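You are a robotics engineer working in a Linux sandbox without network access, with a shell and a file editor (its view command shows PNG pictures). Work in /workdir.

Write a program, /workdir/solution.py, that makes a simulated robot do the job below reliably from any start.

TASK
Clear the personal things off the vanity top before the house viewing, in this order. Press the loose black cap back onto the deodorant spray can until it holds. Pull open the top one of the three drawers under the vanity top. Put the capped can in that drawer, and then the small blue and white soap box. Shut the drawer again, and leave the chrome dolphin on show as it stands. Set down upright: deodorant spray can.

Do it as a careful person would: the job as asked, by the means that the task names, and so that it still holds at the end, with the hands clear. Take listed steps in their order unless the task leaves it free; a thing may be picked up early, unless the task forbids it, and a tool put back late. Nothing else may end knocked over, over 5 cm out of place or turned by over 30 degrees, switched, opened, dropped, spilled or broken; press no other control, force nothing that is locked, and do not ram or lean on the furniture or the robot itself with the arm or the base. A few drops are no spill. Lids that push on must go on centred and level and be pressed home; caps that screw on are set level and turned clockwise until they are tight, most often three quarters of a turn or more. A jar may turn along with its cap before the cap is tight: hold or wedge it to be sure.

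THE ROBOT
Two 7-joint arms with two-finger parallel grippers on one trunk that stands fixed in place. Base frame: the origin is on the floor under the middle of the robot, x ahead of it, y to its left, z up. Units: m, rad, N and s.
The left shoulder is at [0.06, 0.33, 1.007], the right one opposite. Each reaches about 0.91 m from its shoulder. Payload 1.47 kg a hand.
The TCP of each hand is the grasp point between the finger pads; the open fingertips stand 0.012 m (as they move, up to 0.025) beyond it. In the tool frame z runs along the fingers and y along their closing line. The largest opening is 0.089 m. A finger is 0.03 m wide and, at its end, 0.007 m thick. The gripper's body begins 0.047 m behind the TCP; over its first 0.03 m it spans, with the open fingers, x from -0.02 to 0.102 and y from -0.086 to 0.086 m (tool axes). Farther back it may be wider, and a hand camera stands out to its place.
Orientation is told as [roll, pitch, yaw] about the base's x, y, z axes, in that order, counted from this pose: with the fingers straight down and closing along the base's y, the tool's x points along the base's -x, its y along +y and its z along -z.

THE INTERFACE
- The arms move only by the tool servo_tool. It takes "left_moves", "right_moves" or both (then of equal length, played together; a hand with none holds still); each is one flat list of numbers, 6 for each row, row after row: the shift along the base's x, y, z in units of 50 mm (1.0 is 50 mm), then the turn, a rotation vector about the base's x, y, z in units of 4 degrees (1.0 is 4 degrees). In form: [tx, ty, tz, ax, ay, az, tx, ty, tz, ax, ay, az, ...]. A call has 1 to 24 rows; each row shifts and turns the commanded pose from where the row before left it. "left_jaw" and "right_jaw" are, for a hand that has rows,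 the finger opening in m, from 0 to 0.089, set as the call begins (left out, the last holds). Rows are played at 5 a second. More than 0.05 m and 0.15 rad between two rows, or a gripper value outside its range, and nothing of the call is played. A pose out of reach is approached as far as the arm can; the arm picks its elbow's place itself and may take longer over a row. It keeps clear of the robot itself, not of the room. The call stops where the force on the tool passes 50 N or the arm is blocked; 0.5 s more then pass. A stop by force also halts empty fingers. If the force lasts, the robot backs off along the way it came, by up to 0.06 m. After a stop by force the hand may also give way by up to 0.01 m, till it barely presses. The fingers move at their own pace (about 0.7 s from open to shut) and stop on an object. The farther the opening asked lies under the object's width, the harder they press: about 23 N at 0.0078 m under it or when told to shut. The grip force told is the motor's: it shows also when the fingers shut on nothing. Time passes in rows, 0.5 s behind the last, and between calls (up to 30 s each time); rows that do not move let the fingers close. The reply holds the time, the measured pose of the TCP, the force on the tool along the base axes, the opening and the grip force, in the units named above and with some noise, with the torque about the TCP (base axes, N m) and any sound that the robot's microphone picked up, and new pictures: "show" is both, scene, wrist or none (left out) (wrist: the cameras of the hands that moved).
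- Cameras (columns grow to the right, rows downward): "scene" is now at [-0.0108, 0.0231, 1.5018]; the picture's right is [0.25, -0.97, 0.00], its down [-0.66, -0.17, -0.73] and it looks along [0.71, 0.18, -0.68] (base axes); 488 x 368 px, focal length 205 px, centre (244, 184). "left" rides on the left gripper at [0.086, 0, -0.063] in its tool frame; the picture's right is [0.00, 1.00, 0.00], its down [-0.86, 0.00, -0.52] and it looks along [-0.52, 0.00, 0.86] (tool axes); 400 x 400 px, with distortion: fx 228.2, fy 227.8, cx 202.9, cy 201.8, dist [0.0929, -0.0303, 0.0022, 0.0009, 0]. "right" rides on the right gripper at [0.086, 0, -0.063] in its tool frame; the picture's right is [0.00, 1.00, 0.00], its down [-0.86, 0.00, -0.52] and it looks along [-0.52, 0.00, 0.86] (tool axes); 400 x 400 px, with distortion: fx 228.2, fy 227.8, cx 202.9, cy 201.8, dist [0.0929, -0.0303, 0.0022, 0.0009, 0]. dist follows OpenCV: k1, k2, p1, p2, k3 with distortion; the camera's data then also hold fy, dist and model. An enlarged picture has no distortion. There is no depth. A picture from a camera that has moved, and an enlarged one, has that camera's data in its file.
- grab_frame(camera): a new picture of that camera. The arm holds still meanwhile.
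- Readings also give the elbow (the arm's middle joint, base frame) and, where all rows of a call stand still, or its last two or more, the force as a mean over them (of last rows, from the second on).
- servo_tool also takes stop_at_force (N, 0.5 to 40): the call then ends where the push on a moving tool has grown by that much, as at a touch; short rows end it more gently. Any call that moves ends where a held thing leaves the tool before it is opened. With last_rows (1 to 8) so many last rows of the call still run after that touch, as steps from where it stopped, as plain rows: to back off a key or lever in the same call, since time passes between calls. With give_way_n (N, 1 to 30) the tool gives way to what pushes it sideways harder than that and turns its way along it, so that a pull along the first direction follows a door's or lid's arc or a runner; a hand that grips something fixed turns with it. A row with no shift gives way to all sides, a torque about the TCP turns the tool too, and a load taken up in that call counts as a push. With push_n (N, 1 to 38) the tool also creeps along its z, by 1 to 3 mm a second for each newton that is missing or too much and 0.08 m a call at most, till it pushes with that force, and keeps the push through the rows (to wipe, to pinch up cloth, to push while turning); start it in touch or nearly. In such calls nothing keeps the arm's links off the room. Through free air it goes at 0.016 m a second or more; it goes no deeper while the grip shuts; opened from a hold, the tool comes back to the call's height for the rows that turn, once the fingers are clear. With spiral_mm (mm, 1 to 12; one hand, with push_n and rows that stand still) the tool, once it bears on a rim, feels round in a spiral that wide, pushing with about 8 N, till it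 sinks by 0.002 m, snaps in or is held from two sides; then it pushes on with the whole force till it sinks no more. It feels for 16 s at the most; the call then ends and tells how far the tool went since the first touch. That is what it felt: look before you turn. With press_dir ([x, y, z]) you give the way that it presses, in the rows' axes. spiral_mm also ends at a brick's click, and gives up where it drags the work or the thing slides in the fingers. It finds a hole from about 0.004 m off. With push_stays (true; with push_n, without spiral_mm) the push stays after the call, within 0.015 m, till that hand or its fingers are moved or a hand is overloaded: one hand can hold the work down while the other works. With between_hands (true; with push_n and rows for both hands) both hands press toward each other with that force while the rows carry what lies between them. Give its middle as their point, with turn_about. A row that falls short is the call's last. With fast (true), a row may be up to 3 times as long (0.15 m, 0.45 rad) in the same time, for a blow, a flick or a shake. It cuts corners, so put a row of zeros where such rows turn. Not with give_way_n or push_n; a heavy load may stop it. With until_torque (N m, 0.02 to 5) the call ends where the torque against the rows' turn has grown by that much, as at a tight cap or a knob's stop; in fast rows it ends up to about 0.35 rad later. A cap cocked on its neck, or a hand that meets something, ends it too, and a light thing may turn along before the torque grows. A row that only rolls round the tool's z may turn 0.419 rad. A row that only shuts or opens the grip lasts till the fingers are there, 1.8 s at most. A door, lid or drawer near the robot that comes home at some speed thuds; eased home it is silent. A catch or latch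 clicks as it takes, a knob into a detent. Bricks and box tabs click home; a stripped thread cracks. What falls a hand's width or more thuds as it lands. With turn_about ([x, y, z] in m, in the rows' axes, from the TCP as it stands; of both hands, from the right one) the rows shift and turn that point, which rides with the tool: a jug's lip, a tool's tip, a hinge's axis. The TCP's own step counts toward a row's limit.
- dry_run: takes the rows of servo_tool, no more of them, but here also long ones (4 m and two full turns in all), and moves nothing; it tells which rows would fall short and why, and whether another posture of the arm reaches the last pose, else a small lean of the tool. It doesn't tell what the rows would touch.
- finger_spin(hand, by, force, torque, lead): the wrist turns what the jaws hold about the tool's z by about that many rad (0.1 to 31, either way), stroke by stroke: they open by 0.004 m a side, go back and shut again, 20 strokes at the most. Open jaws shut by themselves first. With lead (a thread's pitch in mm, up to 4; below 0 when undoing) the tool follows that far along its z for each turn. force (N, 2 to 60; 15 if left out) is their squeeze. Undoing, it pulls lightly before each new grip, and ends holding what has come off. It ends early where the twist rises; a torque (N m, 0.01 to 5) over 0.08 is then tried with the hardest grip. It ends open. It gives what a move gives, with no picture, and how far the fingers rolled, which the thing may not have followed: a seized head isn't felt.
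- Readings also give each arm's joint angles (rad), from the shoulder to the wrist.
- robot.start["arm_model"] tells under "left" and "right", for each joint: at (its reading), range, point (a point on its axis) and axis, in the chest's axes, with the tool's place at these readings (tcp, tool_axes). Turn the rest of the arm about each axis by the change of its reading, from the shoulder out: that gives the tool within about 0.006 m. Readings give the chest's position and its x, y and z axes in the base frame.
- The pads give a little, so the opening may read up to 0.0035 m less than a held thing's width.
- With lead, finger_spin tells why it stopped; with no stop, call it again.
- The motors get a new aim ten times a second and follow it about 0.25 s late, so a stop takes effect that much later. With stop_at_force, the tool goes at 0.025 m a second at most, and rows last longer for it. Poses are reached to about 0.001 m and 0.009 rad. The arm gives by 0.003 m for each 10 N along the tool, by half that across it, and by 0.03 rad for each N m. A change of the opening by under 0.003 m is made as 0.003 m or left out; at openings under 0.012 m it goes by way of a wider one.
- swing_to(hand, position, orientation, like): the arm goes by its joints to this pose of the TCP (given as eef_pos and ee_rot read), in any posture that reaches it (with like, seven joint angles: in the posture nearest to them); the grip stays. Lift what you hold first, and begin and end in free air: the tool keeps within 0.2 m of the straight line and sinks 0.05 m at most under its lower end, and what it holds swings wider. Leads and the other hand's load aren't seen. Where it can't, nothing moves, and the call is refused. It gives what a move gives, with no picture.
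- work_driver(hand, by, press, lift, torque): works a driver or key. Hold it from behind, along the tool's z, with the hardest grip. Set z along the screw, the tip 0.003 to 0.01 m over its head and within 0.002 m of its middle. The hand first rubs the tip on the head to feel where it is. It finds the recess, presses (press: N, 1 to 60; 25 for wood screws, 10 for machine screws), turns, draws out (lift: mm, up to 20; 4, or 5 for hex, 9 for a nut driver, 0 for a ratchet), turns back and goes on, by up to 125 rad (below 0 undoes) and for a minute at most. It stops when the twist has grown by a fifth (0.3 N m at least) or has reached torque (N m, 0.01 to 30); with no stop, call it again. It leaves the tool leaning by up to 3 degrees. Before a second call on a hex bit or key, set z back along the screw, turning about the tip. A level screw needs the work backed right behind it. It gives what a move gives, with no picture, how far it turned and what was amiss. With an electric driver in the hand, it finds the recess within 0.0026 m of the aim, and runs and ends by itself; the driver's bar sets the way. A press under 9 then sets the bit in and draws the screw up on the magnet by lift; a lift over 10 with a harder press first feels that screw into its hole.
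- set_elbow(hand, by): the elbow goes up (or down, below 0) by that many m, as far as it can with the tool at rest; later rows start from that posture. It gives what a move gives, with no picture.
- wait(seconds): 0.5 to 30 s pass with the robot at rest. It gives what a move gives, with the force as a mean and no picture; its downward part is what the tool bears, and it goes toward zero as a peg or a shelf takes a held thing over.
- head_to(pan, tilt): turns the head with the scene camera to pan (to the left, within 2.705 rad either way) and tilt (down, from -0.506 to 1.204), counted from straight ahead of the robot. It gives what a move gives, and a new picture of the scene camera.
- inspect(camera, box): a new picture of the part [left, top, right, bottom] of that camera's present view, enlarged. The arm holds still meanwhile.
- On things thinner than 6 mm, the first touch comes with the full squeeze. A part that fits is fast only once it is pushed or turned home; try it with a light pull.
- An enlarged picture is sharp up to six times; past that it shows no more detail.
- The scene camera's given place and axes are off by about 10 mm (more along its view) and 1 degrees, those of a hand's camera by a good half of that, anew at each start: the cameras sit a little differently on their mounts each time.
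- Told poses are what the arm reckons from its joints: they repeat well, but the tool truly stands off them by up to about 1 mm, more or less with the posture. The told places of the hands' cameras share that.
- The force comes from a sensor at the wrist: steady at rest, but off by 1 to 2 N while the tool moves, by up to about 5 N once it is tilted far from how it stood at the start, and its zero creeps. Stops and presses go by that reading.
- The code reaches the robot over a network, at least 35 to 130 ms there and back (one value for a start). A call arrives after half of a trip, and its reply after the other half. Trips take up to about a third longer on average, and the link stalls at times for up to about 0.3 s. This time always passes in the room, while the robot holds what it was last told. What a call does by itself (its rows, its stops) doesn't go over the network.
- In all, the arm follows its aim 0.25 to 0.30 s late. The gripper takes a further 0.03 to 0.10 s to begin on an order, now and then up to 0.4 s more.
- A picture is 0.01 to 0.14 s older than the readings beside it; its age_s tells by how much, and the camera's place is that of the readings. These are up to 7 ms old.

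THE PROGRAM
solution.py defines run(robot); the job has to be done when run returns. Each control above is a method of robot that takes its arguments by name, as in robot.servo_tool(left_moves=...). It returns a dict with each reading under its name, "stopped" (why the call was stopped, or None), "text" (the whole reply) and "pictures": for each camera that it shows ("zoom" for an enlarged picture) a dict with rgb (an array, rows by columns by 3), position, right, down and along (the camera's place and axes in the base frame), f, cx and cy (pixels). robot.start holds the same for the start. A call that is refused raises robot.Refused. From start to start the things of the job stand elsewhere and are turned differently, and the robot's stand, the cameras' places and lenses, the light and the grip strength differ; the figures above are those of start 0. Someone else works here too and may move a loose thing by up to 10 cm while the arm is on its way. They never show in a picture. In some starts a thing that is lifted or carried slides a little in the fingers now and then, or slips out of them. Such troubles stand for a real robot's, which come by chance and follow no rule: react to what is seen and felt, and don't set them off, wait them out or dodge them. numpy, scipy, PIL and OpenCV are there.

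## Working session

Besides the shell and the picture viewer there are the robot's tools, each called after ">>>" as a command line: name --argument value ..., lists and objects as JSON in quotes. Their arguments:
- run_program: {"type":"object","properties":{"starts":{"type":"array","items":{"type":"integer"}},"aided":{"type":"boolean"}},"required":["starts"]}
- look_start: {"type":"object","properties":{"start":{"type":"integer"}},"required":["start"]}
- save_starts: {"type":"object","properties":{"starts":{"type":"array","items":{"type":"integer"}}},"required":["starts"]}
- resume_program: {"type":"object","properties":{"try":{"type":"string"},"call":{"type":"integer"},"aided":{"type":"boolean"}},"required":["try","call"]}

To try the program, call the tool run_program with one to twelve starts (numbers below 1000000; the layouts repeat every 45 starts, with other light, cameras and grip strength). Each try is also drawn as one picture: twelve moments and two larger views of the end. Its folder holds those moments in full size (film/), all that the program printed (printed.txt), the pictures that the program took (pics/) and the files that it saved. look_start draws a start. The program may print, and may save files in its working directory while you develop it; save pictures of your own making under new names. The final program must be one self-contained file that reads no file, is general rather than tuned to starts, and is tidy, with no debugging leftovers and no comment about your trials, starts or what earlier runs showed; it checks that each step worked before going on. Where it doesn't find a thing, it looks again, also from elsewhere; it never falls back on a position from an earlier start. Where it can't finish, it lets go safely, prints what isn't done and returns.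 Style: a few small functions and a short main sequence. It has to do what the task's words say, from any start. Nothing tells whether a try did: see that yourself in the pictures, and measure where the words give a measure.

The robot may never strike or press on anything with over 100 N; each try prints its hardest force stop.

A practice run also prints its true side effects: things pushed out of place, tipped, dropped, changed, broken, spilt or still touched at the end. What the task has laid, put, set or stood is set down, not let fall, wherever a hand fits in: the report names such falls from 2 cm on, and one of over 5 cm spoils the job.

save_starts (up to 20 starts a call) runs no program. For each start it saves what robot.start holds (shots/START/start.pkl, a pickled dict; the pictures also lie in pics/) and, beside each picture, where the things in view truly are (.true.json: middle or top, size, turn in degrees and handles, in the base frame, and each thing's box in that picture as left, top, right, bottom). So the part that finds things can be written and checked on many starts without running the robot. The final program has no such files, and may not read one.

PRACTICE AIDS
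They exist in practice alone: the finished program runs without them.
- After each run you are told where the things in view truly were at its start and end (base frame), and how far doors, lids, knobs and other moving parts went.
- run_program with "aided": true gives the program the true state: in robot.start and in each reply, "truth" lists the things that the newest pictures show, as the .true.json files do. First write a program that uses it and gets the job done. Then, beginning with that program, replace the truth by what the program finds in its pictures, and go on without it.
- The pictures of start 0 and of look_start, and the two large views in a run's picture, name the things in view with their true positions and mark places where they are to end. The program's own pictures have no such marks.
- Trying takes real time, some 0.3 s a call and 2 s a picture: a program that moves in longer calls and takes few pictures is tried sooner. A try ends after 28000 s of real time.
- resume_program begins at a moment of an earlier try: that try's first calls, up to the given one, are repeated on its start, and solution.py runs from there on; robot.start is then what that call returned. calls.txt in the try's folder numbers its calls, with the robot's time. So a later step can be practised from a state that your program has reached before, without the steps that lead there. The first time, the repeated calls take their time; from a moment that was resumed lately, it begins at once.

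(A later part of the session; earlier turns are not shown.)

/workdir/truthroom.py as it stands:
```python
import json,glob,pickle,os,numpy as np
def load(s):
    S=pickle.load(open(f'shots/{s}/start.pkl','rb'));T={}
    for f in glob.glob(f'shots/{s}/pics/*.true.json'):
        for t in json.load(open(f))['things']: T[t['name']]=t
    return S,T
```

```bash
cd /workdir && cat src/d_plan.py
```

```text
# ---------------------------------------------------------------- planning

FREE_Z = 1.12                                    # the tool swings freely above this height
HOVER = 0.052                                    # a load feels its way down from this far over its place
LOOK_BACK = 0.13                                 # first look at a thing from this far behind its grip
TILTS = np.array([-0.9, -0.6, -0.3, 0.0, 0.25, 0.5, 0.7, 0.9, 1.1, 1.3])
JAW = {"cap": 0.064, "can": 0.062, "capped can": 0.062, "soap box": 0.078, "brush": 0.03}  # just clear of it
FOLDED = [-0.2, 0.0, 1.75, 0.0, 1.52]            # joints 2 to 6 with the hand close above the shoulder
FINGERTIP = shift(0.015, 0, -0.025)              # from the lower corner of the shut fingers to the TCP

Plan = namedtuple("Plan", "cost hand posture poses")


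def cheapest(plans):
    return min((plan for plan in plans if plan and np.isfinite(plan.cost)), key=lambda plan: plan.cost,
               default=None)


class Planner:
    """Tries out straight tool paths on the arm model; an infinite cost means it can't be done."""

    def __init__(self, arms, room):
        self.arms, self.room = arms, room
        self.snags = {hand: [] for hand in HANDS}  # postures in which an arm met something unforeseen
        self.drags = []                            # from where things have been drawn, and which way

    def crowding(self, hand, centres, radii, skip, own=0):
        """Grows as spheres come within 3 cm of anything. The first `own` ones may touch the trunk."""
        trunk = [solid(np.eye(4), ranges) for ranges in TRUNK]
        for name, arm in self.arms.items():
            top = 1.08 if name == hand else 1.4
            trunk.append(solid(shift(*arm.shoulder[:2]), ((-0.1, 0.1), (-0.1, 0.1), (0.8, top)), 0.1))
        room = [(distance(centres, body) - radii).min(1) for body in self.room.solids(skip)]
        room = np.array(room + [(distance(centres[:, own:], body) - radii[own:]).min(1) for body in trunk])
        return np.where(room.min(0) < 0.002, np.inf, (np.maximum(1 - room / 0.03, 0) ** 2).sum(0))

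    def strain(self, hand, q, jaw, load=None, skip=()):
        """Cost of postures: things close by, joints near their ends, a stretched elbow and known snags."""
        arm = self.arms[hand]
        low = np.maximum(arm.limits[:, 0], (-9, -1.3, -9, 0.55, -9, -1.2, -9))
        high = np.minimum(arm.limits[:, 1], (9, 1.75, 9, 2.8, 9, 2.3, 9))
        spare = np.minimum(q - low, high - q)
        cost = (np.maximum(1 - spare / 0.4, 0) ** 2).sum(1) + 0.03 * (q[:, 4] ** 2 + q[:, 5] ** 2 / 4)
        cost += sum(4 * np.maximum(1 - np.abs(q - snag).max(1) / 0.4, 0) for snag in self.snags[hand])
        cost[spare.min(1) < 0.05] = np.inf
        return cost + self.crowding(hand, *arm.body(q, jaw, load), skip, own=4)

    def stand(self, hand, poses, jaw, load=None, skip=()):
        """The best posture for each tool pose, and its cost."""
        arm, local = self.arms[hand], hand_spheres(jaw)
        centres = apply(poses, local[:, :3])
        near = np.flatnonzero(np.linalg.norm(self.wrists(hand, poses), axis=1) < 0.72)
        near = near[np.isfinite(self.crowding(hand, centres[near], local[:, 3], skip))] if len(near) else near
        best, costs = np.zeros((len(poses), 7)), np.full(len(poses), np.inf)
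        for swivel in (0.0, 0.7, -0.7) if len(near) else ():
            q, miss = arm.posture(poses[near], swivel)
            cost = self.strain(hand, q, jaw, None if load is None else load[near], skip) + 0.2 * abs(swivel)
            better = (miss < 0.001) & (cost < costs[near])
            best[near[better]], costs[near[better]] = q[better], cost[better]
        return best, costs

    def trace(self, hand, q, costs, way, jaw, load=None, skip=()):
        """Follow straight lines through the way's poses. Returns the last postures and worst costs."""
        arm, q, costs = self.arms[hand], q.copy(), costs.copy()
        for goal in way:
            live = np.flatnonzero(np.isfinite(costs))
            if not len(live):
                break
            first = arm.links(q[live])[1]
            offset, rotation = difference(first, goal[live])
            steps = int(1 + max(np.linalg.norm(offset, axis=1).max() / 0.02,
                                np.linalg.norm(rotation, axis=1).max() / 0.12))
            for part in np.arange(1, steps + 1) / steps:
                moved, miss = arm.solve(q[live], blend(first, goal[live], part), 2)
                cost = self.strain(hand, moved, jaw, None if load is None else load[live], skip)
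                cost[(miss > 0.002) | (np.abs(moved - q[live]).max(1) > 0.3)] = np.inf
                q[live], costs[live] = moved, np.maximum(costs[live], cost)
                live, first = live[np.isfinite(cost)], first[np.isfinite(cost)]
                if not len(live):
                    break
        return q, costs

    def approach(self, hand, poses, back, jaw, skip=()):
        """Postures at the poses and high above `back`, and the cost of coming down from there."""
        q, costs = self.stand(hand, poses, jaw, skip=skip)
        high, costs = self.trace(hand, q, costs, [back], jaw, skip=skip)
        high, costs = self.trace(hand, high, costs, [self.overhead(hand, back)], OPEN if skip else jaw)
        return q, high, costs

    def overhead(self, hand, poses):
        """The poses, raised to where the arm swings freely and drawn in as far as its reach requires."""
        poses = at_height(poses, FREE_Z)
        x, y, z = self.wrists(hand, poses).T
        excess = np.maximum(1 - np.sqrt(np.maximum(0.64 ** 2 - z ** 2, 0.1)) / np.hypot(x, y), 0)
        poses[:, :2, 3] -= np.transpose([x * excess, y * excess])
        return poses

    def wrists(self, hand, poses):
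        """Where the wrist is, from the shoulder, at these tool poses."""
        return poses[:, :3, 3] - 0.247 * poses[:, :3, 2] - self.arms[hand].shoulder

    def route(self, hand, first, last):
        """Postures to swing through: the direct way where it is clear, else round with the arm folded."""
        arm = self.arms[hand]
        crowding = self.crowding(hand, *arm.body(np.linspace(first, last, 40), OPEN), (), own=4)
        if crowding.max() <= crowding[[0, -1]].max() + 0.05:
            return [last]
        return [np.r_[first[0], FOLDED, first[6]], np.r_[last[0], FOLDED, last[6]], last]

    def view(self, point, back, azimuth, tilt, hands=HANDS):
        """A pose that points the hand at a place from this far back, about from the given direction."""
        swerves = np.array([(a, t) for a in np.arange(-1.2, 1.3, 0.2) for t in np.arange(-0.2, 0.5, 0.1)])
        poses = np.array([aim(point, azimuth + a, tilt + t) @ shift(z=-back) for a, t in swerves])
        plans = []
        for hand in hands:
            _, high, costs = self.approach(hand, poses, poses, OPEN)
            costs += swerves ** 2 @ (2, 8)
            k = np.argmin(costs)
            plans.append(Plan(costs[k], hand, high[k], dict(back=poses[k])))
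        return cheapest(plans)

    def carry(self, name, goals, goal_costs, onto=None):
        """The cheapest way for one hand to take a thing and set it down at one of the goal poses."""
        return cheapest(self.carry_with(hand, name, goals, goal_costs, onto) for hand in HANDS if len(goals))

    def carry_with(self, hand, name, goals, goal_costs, onto):
        """Rate the ways to pick up and to set down singly, then try the best pairs that share a hold."""
        holds, kinds, picks = grips(name, self.room.things[name])
        loads, backs = np.array([load_spheres(name, hold) for hold in holds]), picks @ shift(z=-LOOK_BACK)
        q_pick, q_high, pick_costs = self.approach(hand, picks, backs, JAW[name], (name,))
        pick_costs += 0.6 * (lean(picks) - 0.4) ** 2
        usable = np.unique(kinds[np.isfinite(pick_costs)])
        if not len(usable):
            return None
        pairs = grid(usable, np.arange(len(goals)))
        held, targets = pairs[np.linspace(0, len(pairs) - 1, min(len(pairs), 30000)).astype(int)].T
        places = goals[targets] @ holds[held]
        q_place, place_costs = self.set_down(hand, name, places, loads[held], goals[0], onto)
        i, j = np.concatenate([grid(np.flatnonzero((kinds == kind) & np.isfinite(pick_costs)),
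                                    np.flatnonzero((held == kind) & np.isfinite(place_costs)))
                               for kind in usable]).T
        costs = pick_costs[i] + place_costs[j] + goal_costs[targets[j]]
        costs += 0.1 * np.abs(q_pick[i] - q_place[j]).sum(1)
        order = np.argsort(costs)[:600]
        for first in range(0, len(order), 100):
            batch = order[first:first + 100]
            a, b = i[batch], j[batch]
            poses = dict(back=backs[a], pick=picks[a], place=places[b], goal=goals[targets[b]])
            if plan := self.transfer(hand, name, q_pick[a], q_high[a], costs[batch], poses, loads[held[b]], onto):
                return plan
        return None

    def set_down(self, hand, name, places, loads, goal, onto):
        """Postures at the places, and the cost of leaving a load there and drawing the hand away."""
        jaw, skip, leaves = JAW[name], (name, onto), leaving(places, goal)
        q, costs = self.stand(hand, places, jaw, loads, skip)
        _, costs = self.trace(hand, q, costs, [leaves, at_height(leaves, 1.0)], jaw, skip=skip)
        if onto:
            costs += np.where(lean(places) < -0.35, np.inf, brink(self.room, stand_off(places)))
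        return q, costs

    def transfer(self, hand, name, q_pick, q_high, costs, poses, loads, onto):
        """The plan for the pick that is best carried to its place, by the first way that allows any."""
        jaw, skip = JAW[name], (name, onto)
        ups, leaves = shift(z=0.035) @ poses["pick"], leaving(poses["place"], poses["goal"][0])
        lifted = self.trace(hand, q_pick, np.zeros(len(ups)), [ups], jaw, skip=(name,))
        for level, way, over in self.ways(name, ups, poses["place"], poses["goal"], onto):
            q, worst = self.trace(hand, *lifted, way + [over], jaw, loads, (name,))
            q, worst = self.trace(hand, q, worst, [poses["place"]], jaw, loads, skip)
            q, worst = self.trace(hand, q, worst, [leaves, at_height(leaves, FREE_Z)], jaw, skip=skip)
            k = np.argmin(costs + worst)
            if np.isfinite(worst[k]):
                poses = dict(poses, way=np.stack(way, 1), over=over, leave=leaves)
                return Plan(costs[k] + worst[k] + 2 * (level - TOP_Z), hand, q_high[k],
                            {key: choices[k] for key, choices in poses.items()})
        return None

    def ways(self, name, ups, places, goals, onto):
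        """Ways from the lifted tools to above their places, best first.

        A load keeps low, clear of the overhang and off the bare floor.
        It goes down into the drawer where that is emptiest.
        """
        room, source, stowing = self.room, in_drawer(self.room.things[name]), in_drawer(goals[0])
        (x, y, _), spot = room.place(name), emptiest(room, name)
        inside, gate, entry = np.clip(y, -0.11, 0.11), spot[1], apply(room.drawer(), spot)
        if source:
            steps = [((part * (0.029 - room.out / 2 - x), part * (inside - y)), False) for part in (1, 0.3)]
        elif stowing:
            steps = [((min(0.08 - x, 0), side - y), side == gate) for side in (gate, inside)]
        elif onto:
            toward = room.place(onto)[:2] - (x, y)
            toward = np.maximum(toward * max(1 - 0.15 / np.linalg.norm(toward), 0), (0, -1))
            steps = [(toward, False), ((0, 0), False)]
        else:
            steps = [((0, 0), False)]
        levels = [FLOOR_Z - TOP_Z + 0.05] * (source and stowing) + ([0.195] if onto else [0.035, 0.08, 0.2])
        for level, (step, by_entry) in product(TOP_Z + np.array(levels), steps):
            over = shift(z=max(level - foot(name, goals[0])[2], 0.035)) @ places
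            aside, high = shift(*room.vanity[:3, :2] @ step), at_height(ups, over[:, 2, 3])
            way = [aside @ ups if source or onto else high, aside @ high, stand_off(over) if onto else over]
            if by_entry:
                inward, over = (entry - middle(name, goals)) * (1, 1, 0), shift(z=HOVER) @ places
                way[-1:] = shifted(way[-1], inward), shifted(over, inward)
            yield level, way, over

    def awkwardness(self, name, poses):
        """Roughly what it costs to take a thing from above at each of the poses, which share one stance."""
        _, _, picks = grips(name, poses[0])
        picks = picks[(picks[:, 2, 2] < -0.7) & ((lean(picks) > -0.15) | (name in ROUND))]
        holds = np.linalg.inv(poses[0]) @ picks[::len(picks) // 90 + 1]
        picks = (poses[None] @ holds[:, None]).reshape(-1, 4, 4)
        costs = [self.stand(hand, picks, JAW[name], skip=(name,))[1].reshape(-1, len(poses)) for hand in HANDS]
        return np.minimum(np.min(costs, (0, 1)), 4)

    def set_aside(self, name, stance):
        """The cheapest way to carry a thing to a place on the top from which it is easily taken again."""
        things, pose = self.room.things, self.room.things[name]
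        goals, costs = handy_spots(self.room, name, stance, self.arms)
        plan = self.carry(name, goals, costs if name in ROUND else costs + self.awkwardness(name, goals))
        for _ in range(8 if plan and rolling(name, stance) else 0):
            things[name] = goal = plan.poses["goal"]
            righting = self.set_aside(name, np.eye(4))
            things[name] = pose
            if righting:
                break
            offsets, rotations = difference(goals, goal)
            costs = costs + 5 * (np.linalg.norm(offsets, axis=1) / 0.12 + np.linalg.norm(rotations, axis=1) < 1)
            plan = self.carry(name, goals, costs)
        return plan

    def strokes(self, name):
        """Offsets by which to draw a thing that does not roll to a handier place, and their costs."""
        pose = self.room.things[name]
        goals, costs = handy_spots(self.room, name, resting(name, pose), self.arms)
        offsets = middle(name, goals[::6]) - middle(name, pose)
        return offsets, costs[::6] + self.awkwardness(name, spread_over(offsets, pose[None]))

    def rolling_strokes(self, name):
        """Short strokes for a lying round thing; their costs count the whole way to where it can be taken."""
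        room, pose = self.room, self.room.things[name]
        leans = abs(pose[2, 2]) > 0.25
        slides, rolls = np.meshgrid([0.0] if leans else np.arange(-8, 9) * 0.02, np.arange(-16, 17) * 0.01)
        axes = turn(z=heading(pose[:3, 2]))[:3, :2].T
        ends = spread_over(np.dstack([slides, rolls]).reshape(-1, 2) @ axes, pose[None])
        depth = middle(name, np.linalg.inv(room.vanity) @ ends)[:, 0].reshape(rolls.shape)

        def scrapes(poses):
            walls, things = clearance(name, poses, room.walls()), clearance(name, poses, room.loose((name,)))
            return 300 * np.maximum(0.002 - np.minimum(walls, things - 0.006), 0).reshape(rolls.shape)

        here = (slides == 0) & (rolls == 0)
        tolls = 0.2 + scrapes(ends) + (0 if in_drawer(pose) else 100 * (depth < 0.06))
        ways = spread_costs(np.where(here, 0, np.inf), tolls)
        goals = (ways <= np.percentile(ways, 35)) & ~here
        costs = np.where(goals, 10 * np.abs(depth - (-0.1 if in_drawer(pose) else 0.12)), np.inf)
        costs[goals] += 3 * self.awkwardness(name, ends[goals.ravel()]) + tolls[goals]
        on_the_way = np.mean([scrapes(blend(ends, pose, part)) for part in (0, 0.25, 0.5, 0.75)], 0)
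        costs = spread_costs(costs, tolls) + on_the_way * np.maximum(np.abs(slides) / 0.02, np.abs(rolls) / 0.01)
        short = (np.abs(slides) < 0.09) & (np.abs(rolls) < 0.025) & ~here
        return np.dstack([slides, rolls * np.where(slides, 1.2, 2)])[short] @ axes, 5 * costs[short]

    def drag(self, name, offsets, offset_costs):
        """The cheapest way to lay a fingertip on top of a thing and draw it along by one of the offsets."""
        pose = self.room.things[name]
        for place, way in self.drags:
            if np.linalg.norm(place - middle(name, pose)) < 0.008:
                offset_costs = offset_costs + 100 * np.maximum(unit(offsets) @ way, 0) ** 4
        touches = fingertip_poses(name, pose, offsets[np.argmin(offset_costs)])
        return cheapest(self.drag_with(hand, name, touches, offsets, offset_costs) for hand in HANDS)

    def drag_with(self, hand, name, touches, offsets, offset_costs):
        pose, backs = self.room.things[name], shift(z=0.03) @ touches @ shift(z=-0.08)
        q, high, costs = self.approach(hand, touches, backs, 0.0, (name,))
        a, b = np.divmod(np.argsort(costs[:, None] + offset_costs, None)[:600], len(offsets))
        ends = touches[a]
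        ends[:, :3, 3] += offsets[b]
        leaves = shift(z=0.03) @ ends @ shift(z=-0.08 * in_drawer(pose))
        loads = np.array([load_spheres(name, np.linalg.inv(pose) @ touch) for touch in touches[a]])
        q, costs = self.trace(hand, q[a], costs[a], [ends], 0.0, None if rolling(name, pose) else loads, (name,))
        _, costs = self.trace(hand, q, costs, [leaves, at_height(leaves, FREE_Z)], 0.0, skip=(name,))
        k = np.argmin(costs + offset_costs[b])
        return Plan(costs[k] + offset_costs[b[k]], hand, high[a[k]],
                    dict(back=backs[a[k]], touch=touches[a[k]], end=ends[k], leave=leaves[k]))

    def slide(self, target):
        """The grip, on the knob or on the rim of its front, that takes the drawer nearest to the target."""
        knob = [turn(x=roll) @ aim((-0.004, 0, 0), np.pi, tilt)
                for roll in np.arange(-1.2, 1.3, 0.2) for tilt in (-0.6, -0.75, -0.95)]
        rim = [aim((0.031, y, 0.088), azimuth, tilt) for y in (-0.1, -0.05, 0, 0.05, 0.1)
               for azimuth in (np.pi / 2, -np.pi / 2) for tilt in (-0.4, 0, 0.4)]
        return cheapest(self.slide_with(hand, np.array(holds), aside, target)
                        for hand in HANDS for holds, aside in ((knob, -0.012), (rim, 0.0)))

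    def slide_with(self, hand, holds, aside, target):
        room, was = self.room, self.room.out
        away = shift(aside) @ holds @ shift(z=-0.045)
        grip, back = room.knob() @ holds, room.knob() @ away
        q, high, costs = self.approach(hand, grip, back, 0.06)
        stages = []
        for out in np.linspace(was, target, int(2 + abs(target - was) / 0.02))[1:]:
            room.slide_to(out)
            q, costs = self.trace(hand, q, costs, [room.knob() @ holds], 0.04, skip=("drawer",))
            stages.append((out, q, costs))
        plan = None
        for out, q, costs in reversed(stages):
            room.slide_to(out)
            leave = room.knob() @ away
            costs = self.trace(hand, q, costs, [leave, at_height(leave, FREE_Z)], 0.06)[1]
            k = np.argmin(costs)
            if np.isfinite(costs[k]):
                plan = Plan(costs[k] + 100 * abs(target - out), hand, high[k],
                            dict(back=back[k], grip=grip[k], end=room.knob() @ holds[k], leave=leave[k]))
                break
        room.slide_to(was)
        return plan


def lean(tools):
    """How far the fingers lean from straight down; positive with the camera on top."""
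    return np.arctan2(tools[..., 2, 0], -tools[..., 2, 2])


def leaving(tools, goal):
    """Where the opened fingers go before they rise: back along themselves on the top, nowhere in the drawer."""
    return tools if in_drawer(goal) else tools @ shift(z=-0.07)


def stand_off(tools):
    """The poses, drawn back level so that the camera sees past a held cap what lay under it."""
    back = unit(tools[..., :3, 0] * (1, 1, 0)) * (0.05 + 0.055 * np.maximum(lean(tools), 0))[..., None]
    return shifted(tools, -back)


def round_holds(name, pose):
    """Tool poses relative to a round thing: near its top if it stands, along it or by its ends if it lies."""
    if lying(pose):
        heights = SIZES[name][2] / 2 + np.array([0] if name == "cap" else [-0.05, -0.025, 0, 0.025])
        holds = np.array([aim((0, 0, z), 0, tilt, roll) @ shift(z=-0.015 * np.sin(tilt))
                          for z in heights for tilt in np.arange(0, np.pi, 0.15) for roll in (0, np.pi)])
        if name == "cap":
            ends = [turn(z=tilt) @ turn(y=np.pi / 2) @ turn(z=way * np.pi / 2)
                    for tilt in (-0.4, 0, 0.4) for way in (1, -1)]
            holds = np.concatenate([holds, shift(z=CAP_H / 2) @ ends @ shift(z=-0.012)])
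        palm = hand_spheres(JAW[name])[hand_spheres(JAW[name])[:, 2] < -0.05]
        spare = distance(apply(holds, palm[:, :3]), thing_solid(name, np.eye(4))) - palm[:, 3]
        return holds[spare.min(1) > 0.004]
    point = summit(name, pose) - (0, 0, {"cap": 0.01, "capped can": 0.03, "can": 0.047}[name])
    holds = [aim(point, heading(pose[:3, 0]), abs(tilt), np.pi * (tilt < 0)) for tilt in TILTS]
    return np.linalg.inv(pose) @ np.array(holds)


def grips(name, pose):
    """Tool poses relative to the thing, and for each way to take it the number of one and its pose."""
    if name in ROUND:
        holds, turns = round_holds(name, pose), FINE_TURNS if lying(pose) else TURNS
        picks = (pose @ turns)[None] @ holds[:, None]
        return holds, np.repeat(np.arange(len(holds)), len(turns)), picks.reshape(-1, 4, 4)
    point = foot(name, pose) + (0, 0, max(height(name, pose) / 2, 0.029))
    level = [k for k in range(3) if abs(pose[2, k]) < 0.7]
    long = max(level, key=lambda k: SIZES[name][k])
    picks = np.array([aim(point - back * pose[:3, 0], heading(way * pose[:3, long]), tilt) for way in (1, -1)
                      for tilt in TILTS for back in ((0.01, 0.035, 0.06) if name == "brush" else [0])])
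    return np.linalg.inv(pose) @ picks, np.arange(len(picks)), picks


def load_spheres(name, hold):
    """Spheres in the tool frame that fill a held thing."""
    x, y, z = SIZES[name]
    if name == "soap box":
        spheres = [(a * (x / 2 - 0.01), b * (y / 2 - 0.01), z / 2, 0.013) for a in (-1, 0, 1) for b in (-1, 1)]
    elif name == "brush":
        spheres = [(along, 0, z / 2, 0.007) for along in np.linspace(-0.08, 0.08, 9)]
    else:
        spheres = [(0, 0, h, RADIUS + 0.001) for h in np.linspace(0.022, z - 0.021, 5)]
    spheres = np.array(spheres)
    return np.column_stack([apply(np.linalg.inv(hold), spheres[:, :3]), spheres[:, 3]])


def next_stances(name, pose):
    """How to set a thing down, best first: the soap box as it lies, a round thing as near upright as can be."""
    if name == "soap box":
        return [resting(name, turn(z=-heading(pose[:3, int(abs(pose[2, 0]) > 0.7)])) @ pose)]
    tips = [0] if upright(pose) else [0, np.pi / 2] if pose[2, 2] > -0.7 else [np.pi / 2, np.pi]
    return [resting(name, turn(y=tip)) for tip in tips]


def clearance(name, poses, others):
    """How far a thing at each of the poses stays from the other solids."""
    spheres = load_spheres(name, np.eye(4))
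    gaps = [(distance(apply(poses, spheres[:, :3]), body) - spheres[:, 3]).min(1) for body in others]
    return np.min([np.ones(len(poses))] + gaps, 0)


def free_spots(name, stance, feet, others):
    """Poses at the feet, turned all ways, that stay clear of the other solids, and by how far."""
    goals = (np.array(feet)[:, None] @ TURNS @ stance).reshape(-1, 4, 4)
    spare = clearance(name, goals, others)
    return goals[spare > 0.006], spare[spare > 0.006]


def emptiest(room, name):
    """Where, in its own frame, the drawer's open floor is farthest from walls, overhang and other things."""
    points = grid(np.arange(0.08, 0.25, 0.005), np.arange(-0.15, 0.15, 0.005), [FLOOR_Z + 0.01])
    gaps = [distance(apply(room.drawer(), points), body) for body in room.walls() + room.loose((name,))]
    gaps = np.maximum(gaps + [room.out - points[:, 0]], 0.001)
    return points[np.argmin((gaps ** -4).sum(0))]


def drawer_spots(room, name):
    """Poses on the drawer's floor or, for the soap box, on what lies there; the costs keep a gap for the soap."""
    others = room.walls() + room.loose((name,))
    feet = [room.drawer() @ shift(x, y, FLOOR_Z) for x in np.arange(0.1, max(room.out - 0.03, 0.121), 0.02)
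            for y in np.arange(-0.135, 0.14, 0.03)]
    raised = [shift(z=0.03) @ pose for pose in feet] * (name == "soap box")
    stance = next_stances(name, room.things[name])[0]
    goals, spare = free_spots(name, stance, feet + raised, others)
    costs = np.maximum(1 - spare / 0.03, 0) ** 2 + 5 * (goals[:, 2, 3] - stance[2, 3] > FLOOR_Z + 0.01)
    if name != "soap box" and not in_drawer(room.things.get("soap box", room.vanity @ shift(z=TOP_Z))):
        gaps, widths = free_spots("soap box", np.eye(4), feet, others)
        for widest in gaps[np.argsort(widths)[-1:]]:
            costs += 25 * np.maximum(0.2 - np.linalg.norm(goals[:, :3, 3] - widest[:3, 3], axis=1), 0)
    return goals, costs


def brink(room, poses):
    """The cost of handling a thing that can roll so close to the top's edge."""
    return 30 * np.maximum(0.14 - (np.linalg.inv(room.vanity) @ poses)[:, 0, 3], 0)


def handy_spots(room, name, stance, arms):
    """Free poses on the front of the top, and costs that favour those near a shoulder."""
    xs = (0.11, 0.15) if lying(stance) else (0.07, 0.12, 0.17) if name in ROUND else (0.06, 0.12)
    feet = [room.vanity @ shift(x, y, TOP_Z) for x in xs for y in np.arange(-0.36, 0.2, 0.06)]
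    goals, spare = free_spots(name, stance, feet, room.loose((name,)))
    reach = np.min([np.linalg.norm(goals[:, :2, 3] - arm.shoulder[:2], axis=1) for arm in arms.values()], 0)
    far = np.linalg.norm(goals[:, :3, 3] - room.knob()[:3, 3], axis=1)
    costs = 3 * np.maximum(1 - spare / 0.08, 0) ** 2 + 20 * np.maximum(reach - 0.55, 0) + 2 * far
    if name in ROUND:
        costs += 3 * np.abs(goals[:, :3, 2] @ room.vanity[:3, 1]) if lying(stance) else brink(room, goals)
    return goals, costs - costs.min()


def spread_costs(costs, tolls):
    """For each cell of a map, the least sum of a cell's cost and the tolls on the way between the two."""
    for _ in costs:
        costs = np.minimum(costs, minimum_filter(costs, 3) + tolls)
    return costs


def fingertip_poses(name, pose, stroke):
    """Tool poses with a shut fingertip on top of a thing; on a long one, at several places of its body."""
    points = [summit(name, pose)]
    tips = [FINGERTIP, FINGERTIP @ turn(z=np.pi)] + [shift(0.007, 0, -0.025) @ turn(z=way * np.pi / 2)
                                                     for way in (1, -1)]
    if name == "brush":
        points = apply(pose, grid((-0.065, -0.04, -0.015), [0], [0.014]))
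    elif rolling(name, pose):
        side = turn(z=heading(pose[:3, 2]))[:3, 1]
        up = np.cross(pose[:3, 2], side)
        spots = apply(pose, grid([0], [0], [CAP_H / 2] if name == "cap" else (0.03, 0.075, 0.105))) + RADIUS * up
        points = [spot + lead * (stroke @ side) * side for spot in spots for lead in (-0.2, 0.1)]
    else:
        tips = tips[:1]
    return np.array([aim(point, heading(way), tilt) @ tip for point in points for way in TURNS[:, :3, 0]
                     for tilt in (0.3, 0.5, 0.8, 1.0, 1.15, 1.3) for tip in tips])
```

```bash
cd /workdir && cp -r src src_old10 && cat ev13.py && cat ed.py && cat x6.py && cat tjob.py && ls runs | grep -E '^04[0-9]'
```

```text
from dev import *
runs=[int(a) for a in sys.argv[1:]]
for l in views2(runs,name='survey_drawer'):
    v=mkview(l);D=l['vanity']@shift(-l['out']);t=time.time()
    places=apply(D,grid(np.arange(0.07,0.37,0.005),np.arange(-0.16,0.161,0.005),[FLOOR_Z]));c=Clues(v,places.mean(0));o=''
    for n,key in(('capped can','deodorant can'),('soap box','soap box')): pass
    for k in range(3):
        s,p=c.best('brush',places,stances('brush')[0]);c.view.hide_thing('brush',p);P=np.linalg.inv(D)@p
        o+=f' | {s:.2f} {P[0,3]:.3f} {P[1,3]:+.3f} {np.degrees(heading(P[:3,0])):+4.0f}'
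    print(l['id'].ljust(10),f"{l['out']:.2f}",o,f'{time.time()-t:.1f}s',flush=True)
def sub(f,a,b):
    f='/workdir/src/'+f+'.py';s=open(f).read(); assert s.count(a)==1,(f,a,s.count(a)); open(f,'w').write(s.replace(a,b))
def between(f,a,b,new):
    f='/workdir/src/'+f+'.py';s=open(f).read(); i=s.index(a); j=s.index(b,i) if b else len(s); open(f,'w').write(s[:i]+new+s[j:])
def show(J): return ' '.join(f"({p[0,3]:.3f} {p[1,3]:+.3f} {np.degrees(heading(p[:3,0])):+.0f})" for p in J.room.brushes)
wrap(Job,'put_brush_back',lambda r,s,*a:0)
_pb=Job.put_brush_back
def _pb2(s,*a): print(f'\n   [{s.body.state["t"]:.0f} #{len(LOG)-1}] stray',show(s),end='');return _pb(s,*a)
Job.put_brush_back=_pb2
for _n in('bring','bear_on'): wrap(Hands,_n,lambda r,s,name,plan,*a,_n=_n:print('  ',_n,name.split()[-1],((plan.poses['end']-plan.poses['touch'])[:3,3]@s.room.vanity[:3,:3]).round(2)[:2] if _n=='bear_on' else ('in' if in_drawer(plan.poses['goal']) else 'top')+' lying'*lying(plan.poses['goal']),end=''))
def bp(x,y,a): return shift(x,y,FLOOR_Z)@turn(z=np.radians(a))
def _run(robot):
    J=Job(robot);n='capped can';room=J.room;rng=np.random.default_rng(int(abs(robot.start['left_eef_pos'][0])*1e4)+SEED)
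    for st in(J.find_drawers,J.cap_can,J.open_drawer): J.attempt(st)
    J.look_in_drawer([n])
    def misplace(goal):
        room.clutter=[thing_solid('brush',b,.003) for b in room.brushes if b[0,3]>.28];room.things['brush']=room.drawer()@min(room.brushes,key=lambda b:b[0,3])
        goal=room.drawer()@goal;plan=J.plan.carry('brush',goal[None],np.zeros(1))
        if plan: J.bring('brush',plan)
        else: J.bear_on('brush',J.plan.drag('brush',around(difference(room.things['brush'],goal)[0],.01,.01),np.zeros(9)),4)
    for trial,what in enumerate(PLAN):
        J.brush_tries=5;print(f'\n{trial} {what}:',end='')
        try:
            if what=='side': misplace(bp(*[(.19,-.085,10),(.19,.05,34),(.17,-.03,-45),(.19,0,80)][rng.integers(4)]))
            if what=='deep': misplace(bp(.29,-.04,0))
            if what=='soap':
                J.survey((n,'soap box'));S=room.things['soap box']
                G=np.array([S@turn(z=a)@shift(d,0,.004)@resting(n,turn(y=t)) for a in np.arange(0,6.2,.5) for d,t in((-.075,np.radians(75)),(-.075,np.radians(-105)))])
                del room.things['soap box'];G=G[(np.linalg.inv(room.vanity)@G)[:,0,3]>.06];plan=J.plan.carry(n,G,rng.uniform(0,2,len(G)));J.bring(n,plan)
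            if what=='drop':
                J.survey((n,));plan=J.plan.carry(n,*drawer_spots(room,n));W=plan.poses['way'].copy();plan.poses['way']=W[:3];J.take(n,plan)
                u=rng.uniform(.55,1.5)
                if u>1: J.go(W[2],.025);P=blend(W[2:3],W[3],u-1)[0]
                else: P=blend(W[1:2],W[2],u)[0]
                J.go(P);f=P[:3,3];J.move(shift(*f)@turn(*rng.normal(0,.06,2))@shift(*-f)@P);J.release(.075);J.rise()
        except Failed as e:
            with suppress(Failed): J.back_out()
            print(' harness trouble',e,end='')
        print(' |',end='');e=J.attempt(J.stow,n);print('\n  ',e or 'DONE',f'{J.body.state["t"]:.0f}',show(J),end='')
        if e: break
        if trial==len(PLAN)-1: J.attempt(J.stow,n,'soap box');J.attempt(J.shut_drawer);break
        try: J.bring(n,J.plan.set_aside(n,np.eye(4)))
        except Failed as e: J.back_out();J.attempt(J.stow,n);J.bring(n,J.plan.set_aside(n,np.eye(4)))
        J.look_in_drawer([n])
import sys,time,types
from dev import *
from truthroom import *
def desc(p,k='pick'):
    if p is None: return 'NONE'
    return f"{p.hand[0]} c{p.cost:.1f} t{lean(p.poses[k]):+.1f}"
def brush(x,y,a=0): return [solid(shift(x,y)@turn(z=a),((u,v),(-w,w),(FLOOR_Z,FLOOR_Z+min(1.2*w,.025)))) for u,v,w in((-.09,-.03,.011),(-.03,.03,.014),(.03,.09,.022))]
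class Sim(Job):
    def __init__(s,k):
        S,T=load(k);room=s.room=Room();d=T['vanity top drawer'];s.out=f'{k:2d}'
        room.vanity=shift(*d['handles'][0][:2])@turn(z=heading(-np.array(d['axis'])))
        room.things['cap']=room.vanity@shift(.148,-.21,TOP_Z)
        room.things['can']=shift(*T['deodorant can']['centre'][:2],TOP_Z)
        room.things['soap box']=shift(*T['soap box']['centre'][:2],TOP_Z)@turn(z=np.radians(T['soap box']['yaw']))
        D=json.load(open('dolphins.json')) if os.path.exists('dolphins.json') else {}
        room.things['dolphin']=room.vanity@shift(*D.get(str(k),(.243,-.45)),TOP_Z)
        room.clutter=brush(.204,-.042)+brush(.293,-.126)
        s.body=types.SimpleNamespace(arms={h:Arm(S,h) for h in HANDS},robot=types.SimpleNamespace(Refused=KeyError),heard='');s.plan=Planner(s.body.arms,room)
        s.eyes=types.SimpleNamespace(examine=lambda *a:0,measure_drawer=lambda *a:0);s.hand='right';s.pose=lambda:np.eye(4)
    def survey(s,*a):pass
    look_closer=look_in_drawer=look_at_drawers=rise=back_out=arrive=release=move=survey
    def where(s,n,p): return str(foot(n,np.linalg.inv(s.room.drawer() if in_drawer(p) else s.room.vanity)@p).round(3).tolist()).replace(' ','')
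    def take(s,n,p):
        if not p: s.out+=' | take NONE';raise Failed('x')
        s.out+=f' | {n} '+desc(p)+' E'*(len(p.poses['way'])>3)+f" L{foot(n,p.poses['way'][1]@np.linalg.inv(p.poses['place'])@p.poses['goal'])[2]-TOP_Z:.2f} "
    def set_on(s,*a):pass
    def press(s,*a): s.body.heard='snap'
    def bring(s,n,p):
        s.take(n,p);s.room.things[n]=g=p.poses['goal'];s.out+=f"{lean(p.poses['place']):+.1f} {'IN' if in_drawer(g) else 'top'}{'-lying' if lying(g) else ''}"+s.where(n,g)
    def bear_on(s,n,p,f):
        if not p: s.out+=' | drag NONE';raise Failed('x')
        pose=s.room.things[n];o=(p.poses['end']-p.poses['touch'])[:3,3]
        if rolling(n,pose): a=unit(pose[:3,2]*(1,1,0));o=o-(o-o@a*a)/2
        s.room.things[n]=shift(*o)@pose;s.out+=' | drag '+desc(p,'touch')+s.where(n,pose)+'>'+s.where(n,s.room.things[n])
    def slide_drawer(s,tr):
        room=s.room;p=s.plan.slide(tr)
        if not p: s.out+=' slide NONE';raise Failed('x')
        room.slide_to(room.out-room.pulled(p.poses['end'],p.poses['grip']));s.out+=f" {p.hand[0]}{'K' if p.poses['grip'][2,3]<.7 else 'R'}{room.out:.2f}"
    def do(s,*steps):
        for st in steps:
            for _ in range(8):
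                try:
                    if getattr(s,st[0])(*st[1:]): break
                except Failed as e: s.out+=' FAIL '+str(e);return False
            else: s.out+=' LOOP';return False
        return True
ALL=[('cap_can',),('open_drawer',),('stow','capped can'),('stow','capped can','soap box'),('shut_drawer',)]
if __name__=='__main__':
  for k in [int(a) for a in sys.argv[1:]] or range(45):
    t=time.time();s=Sim(k);s.do(*ALL);print(s.out,f'{time.time()-t:.0f}s',flush=True)
040_start300
040_start301
040_start302
040_start303
040_start304
040_start305
040_start306
040_start307
040_start308
040_start309
040_start310
040_start311
041_start5
042_start13
042_start38
042_start40
042_start5
```

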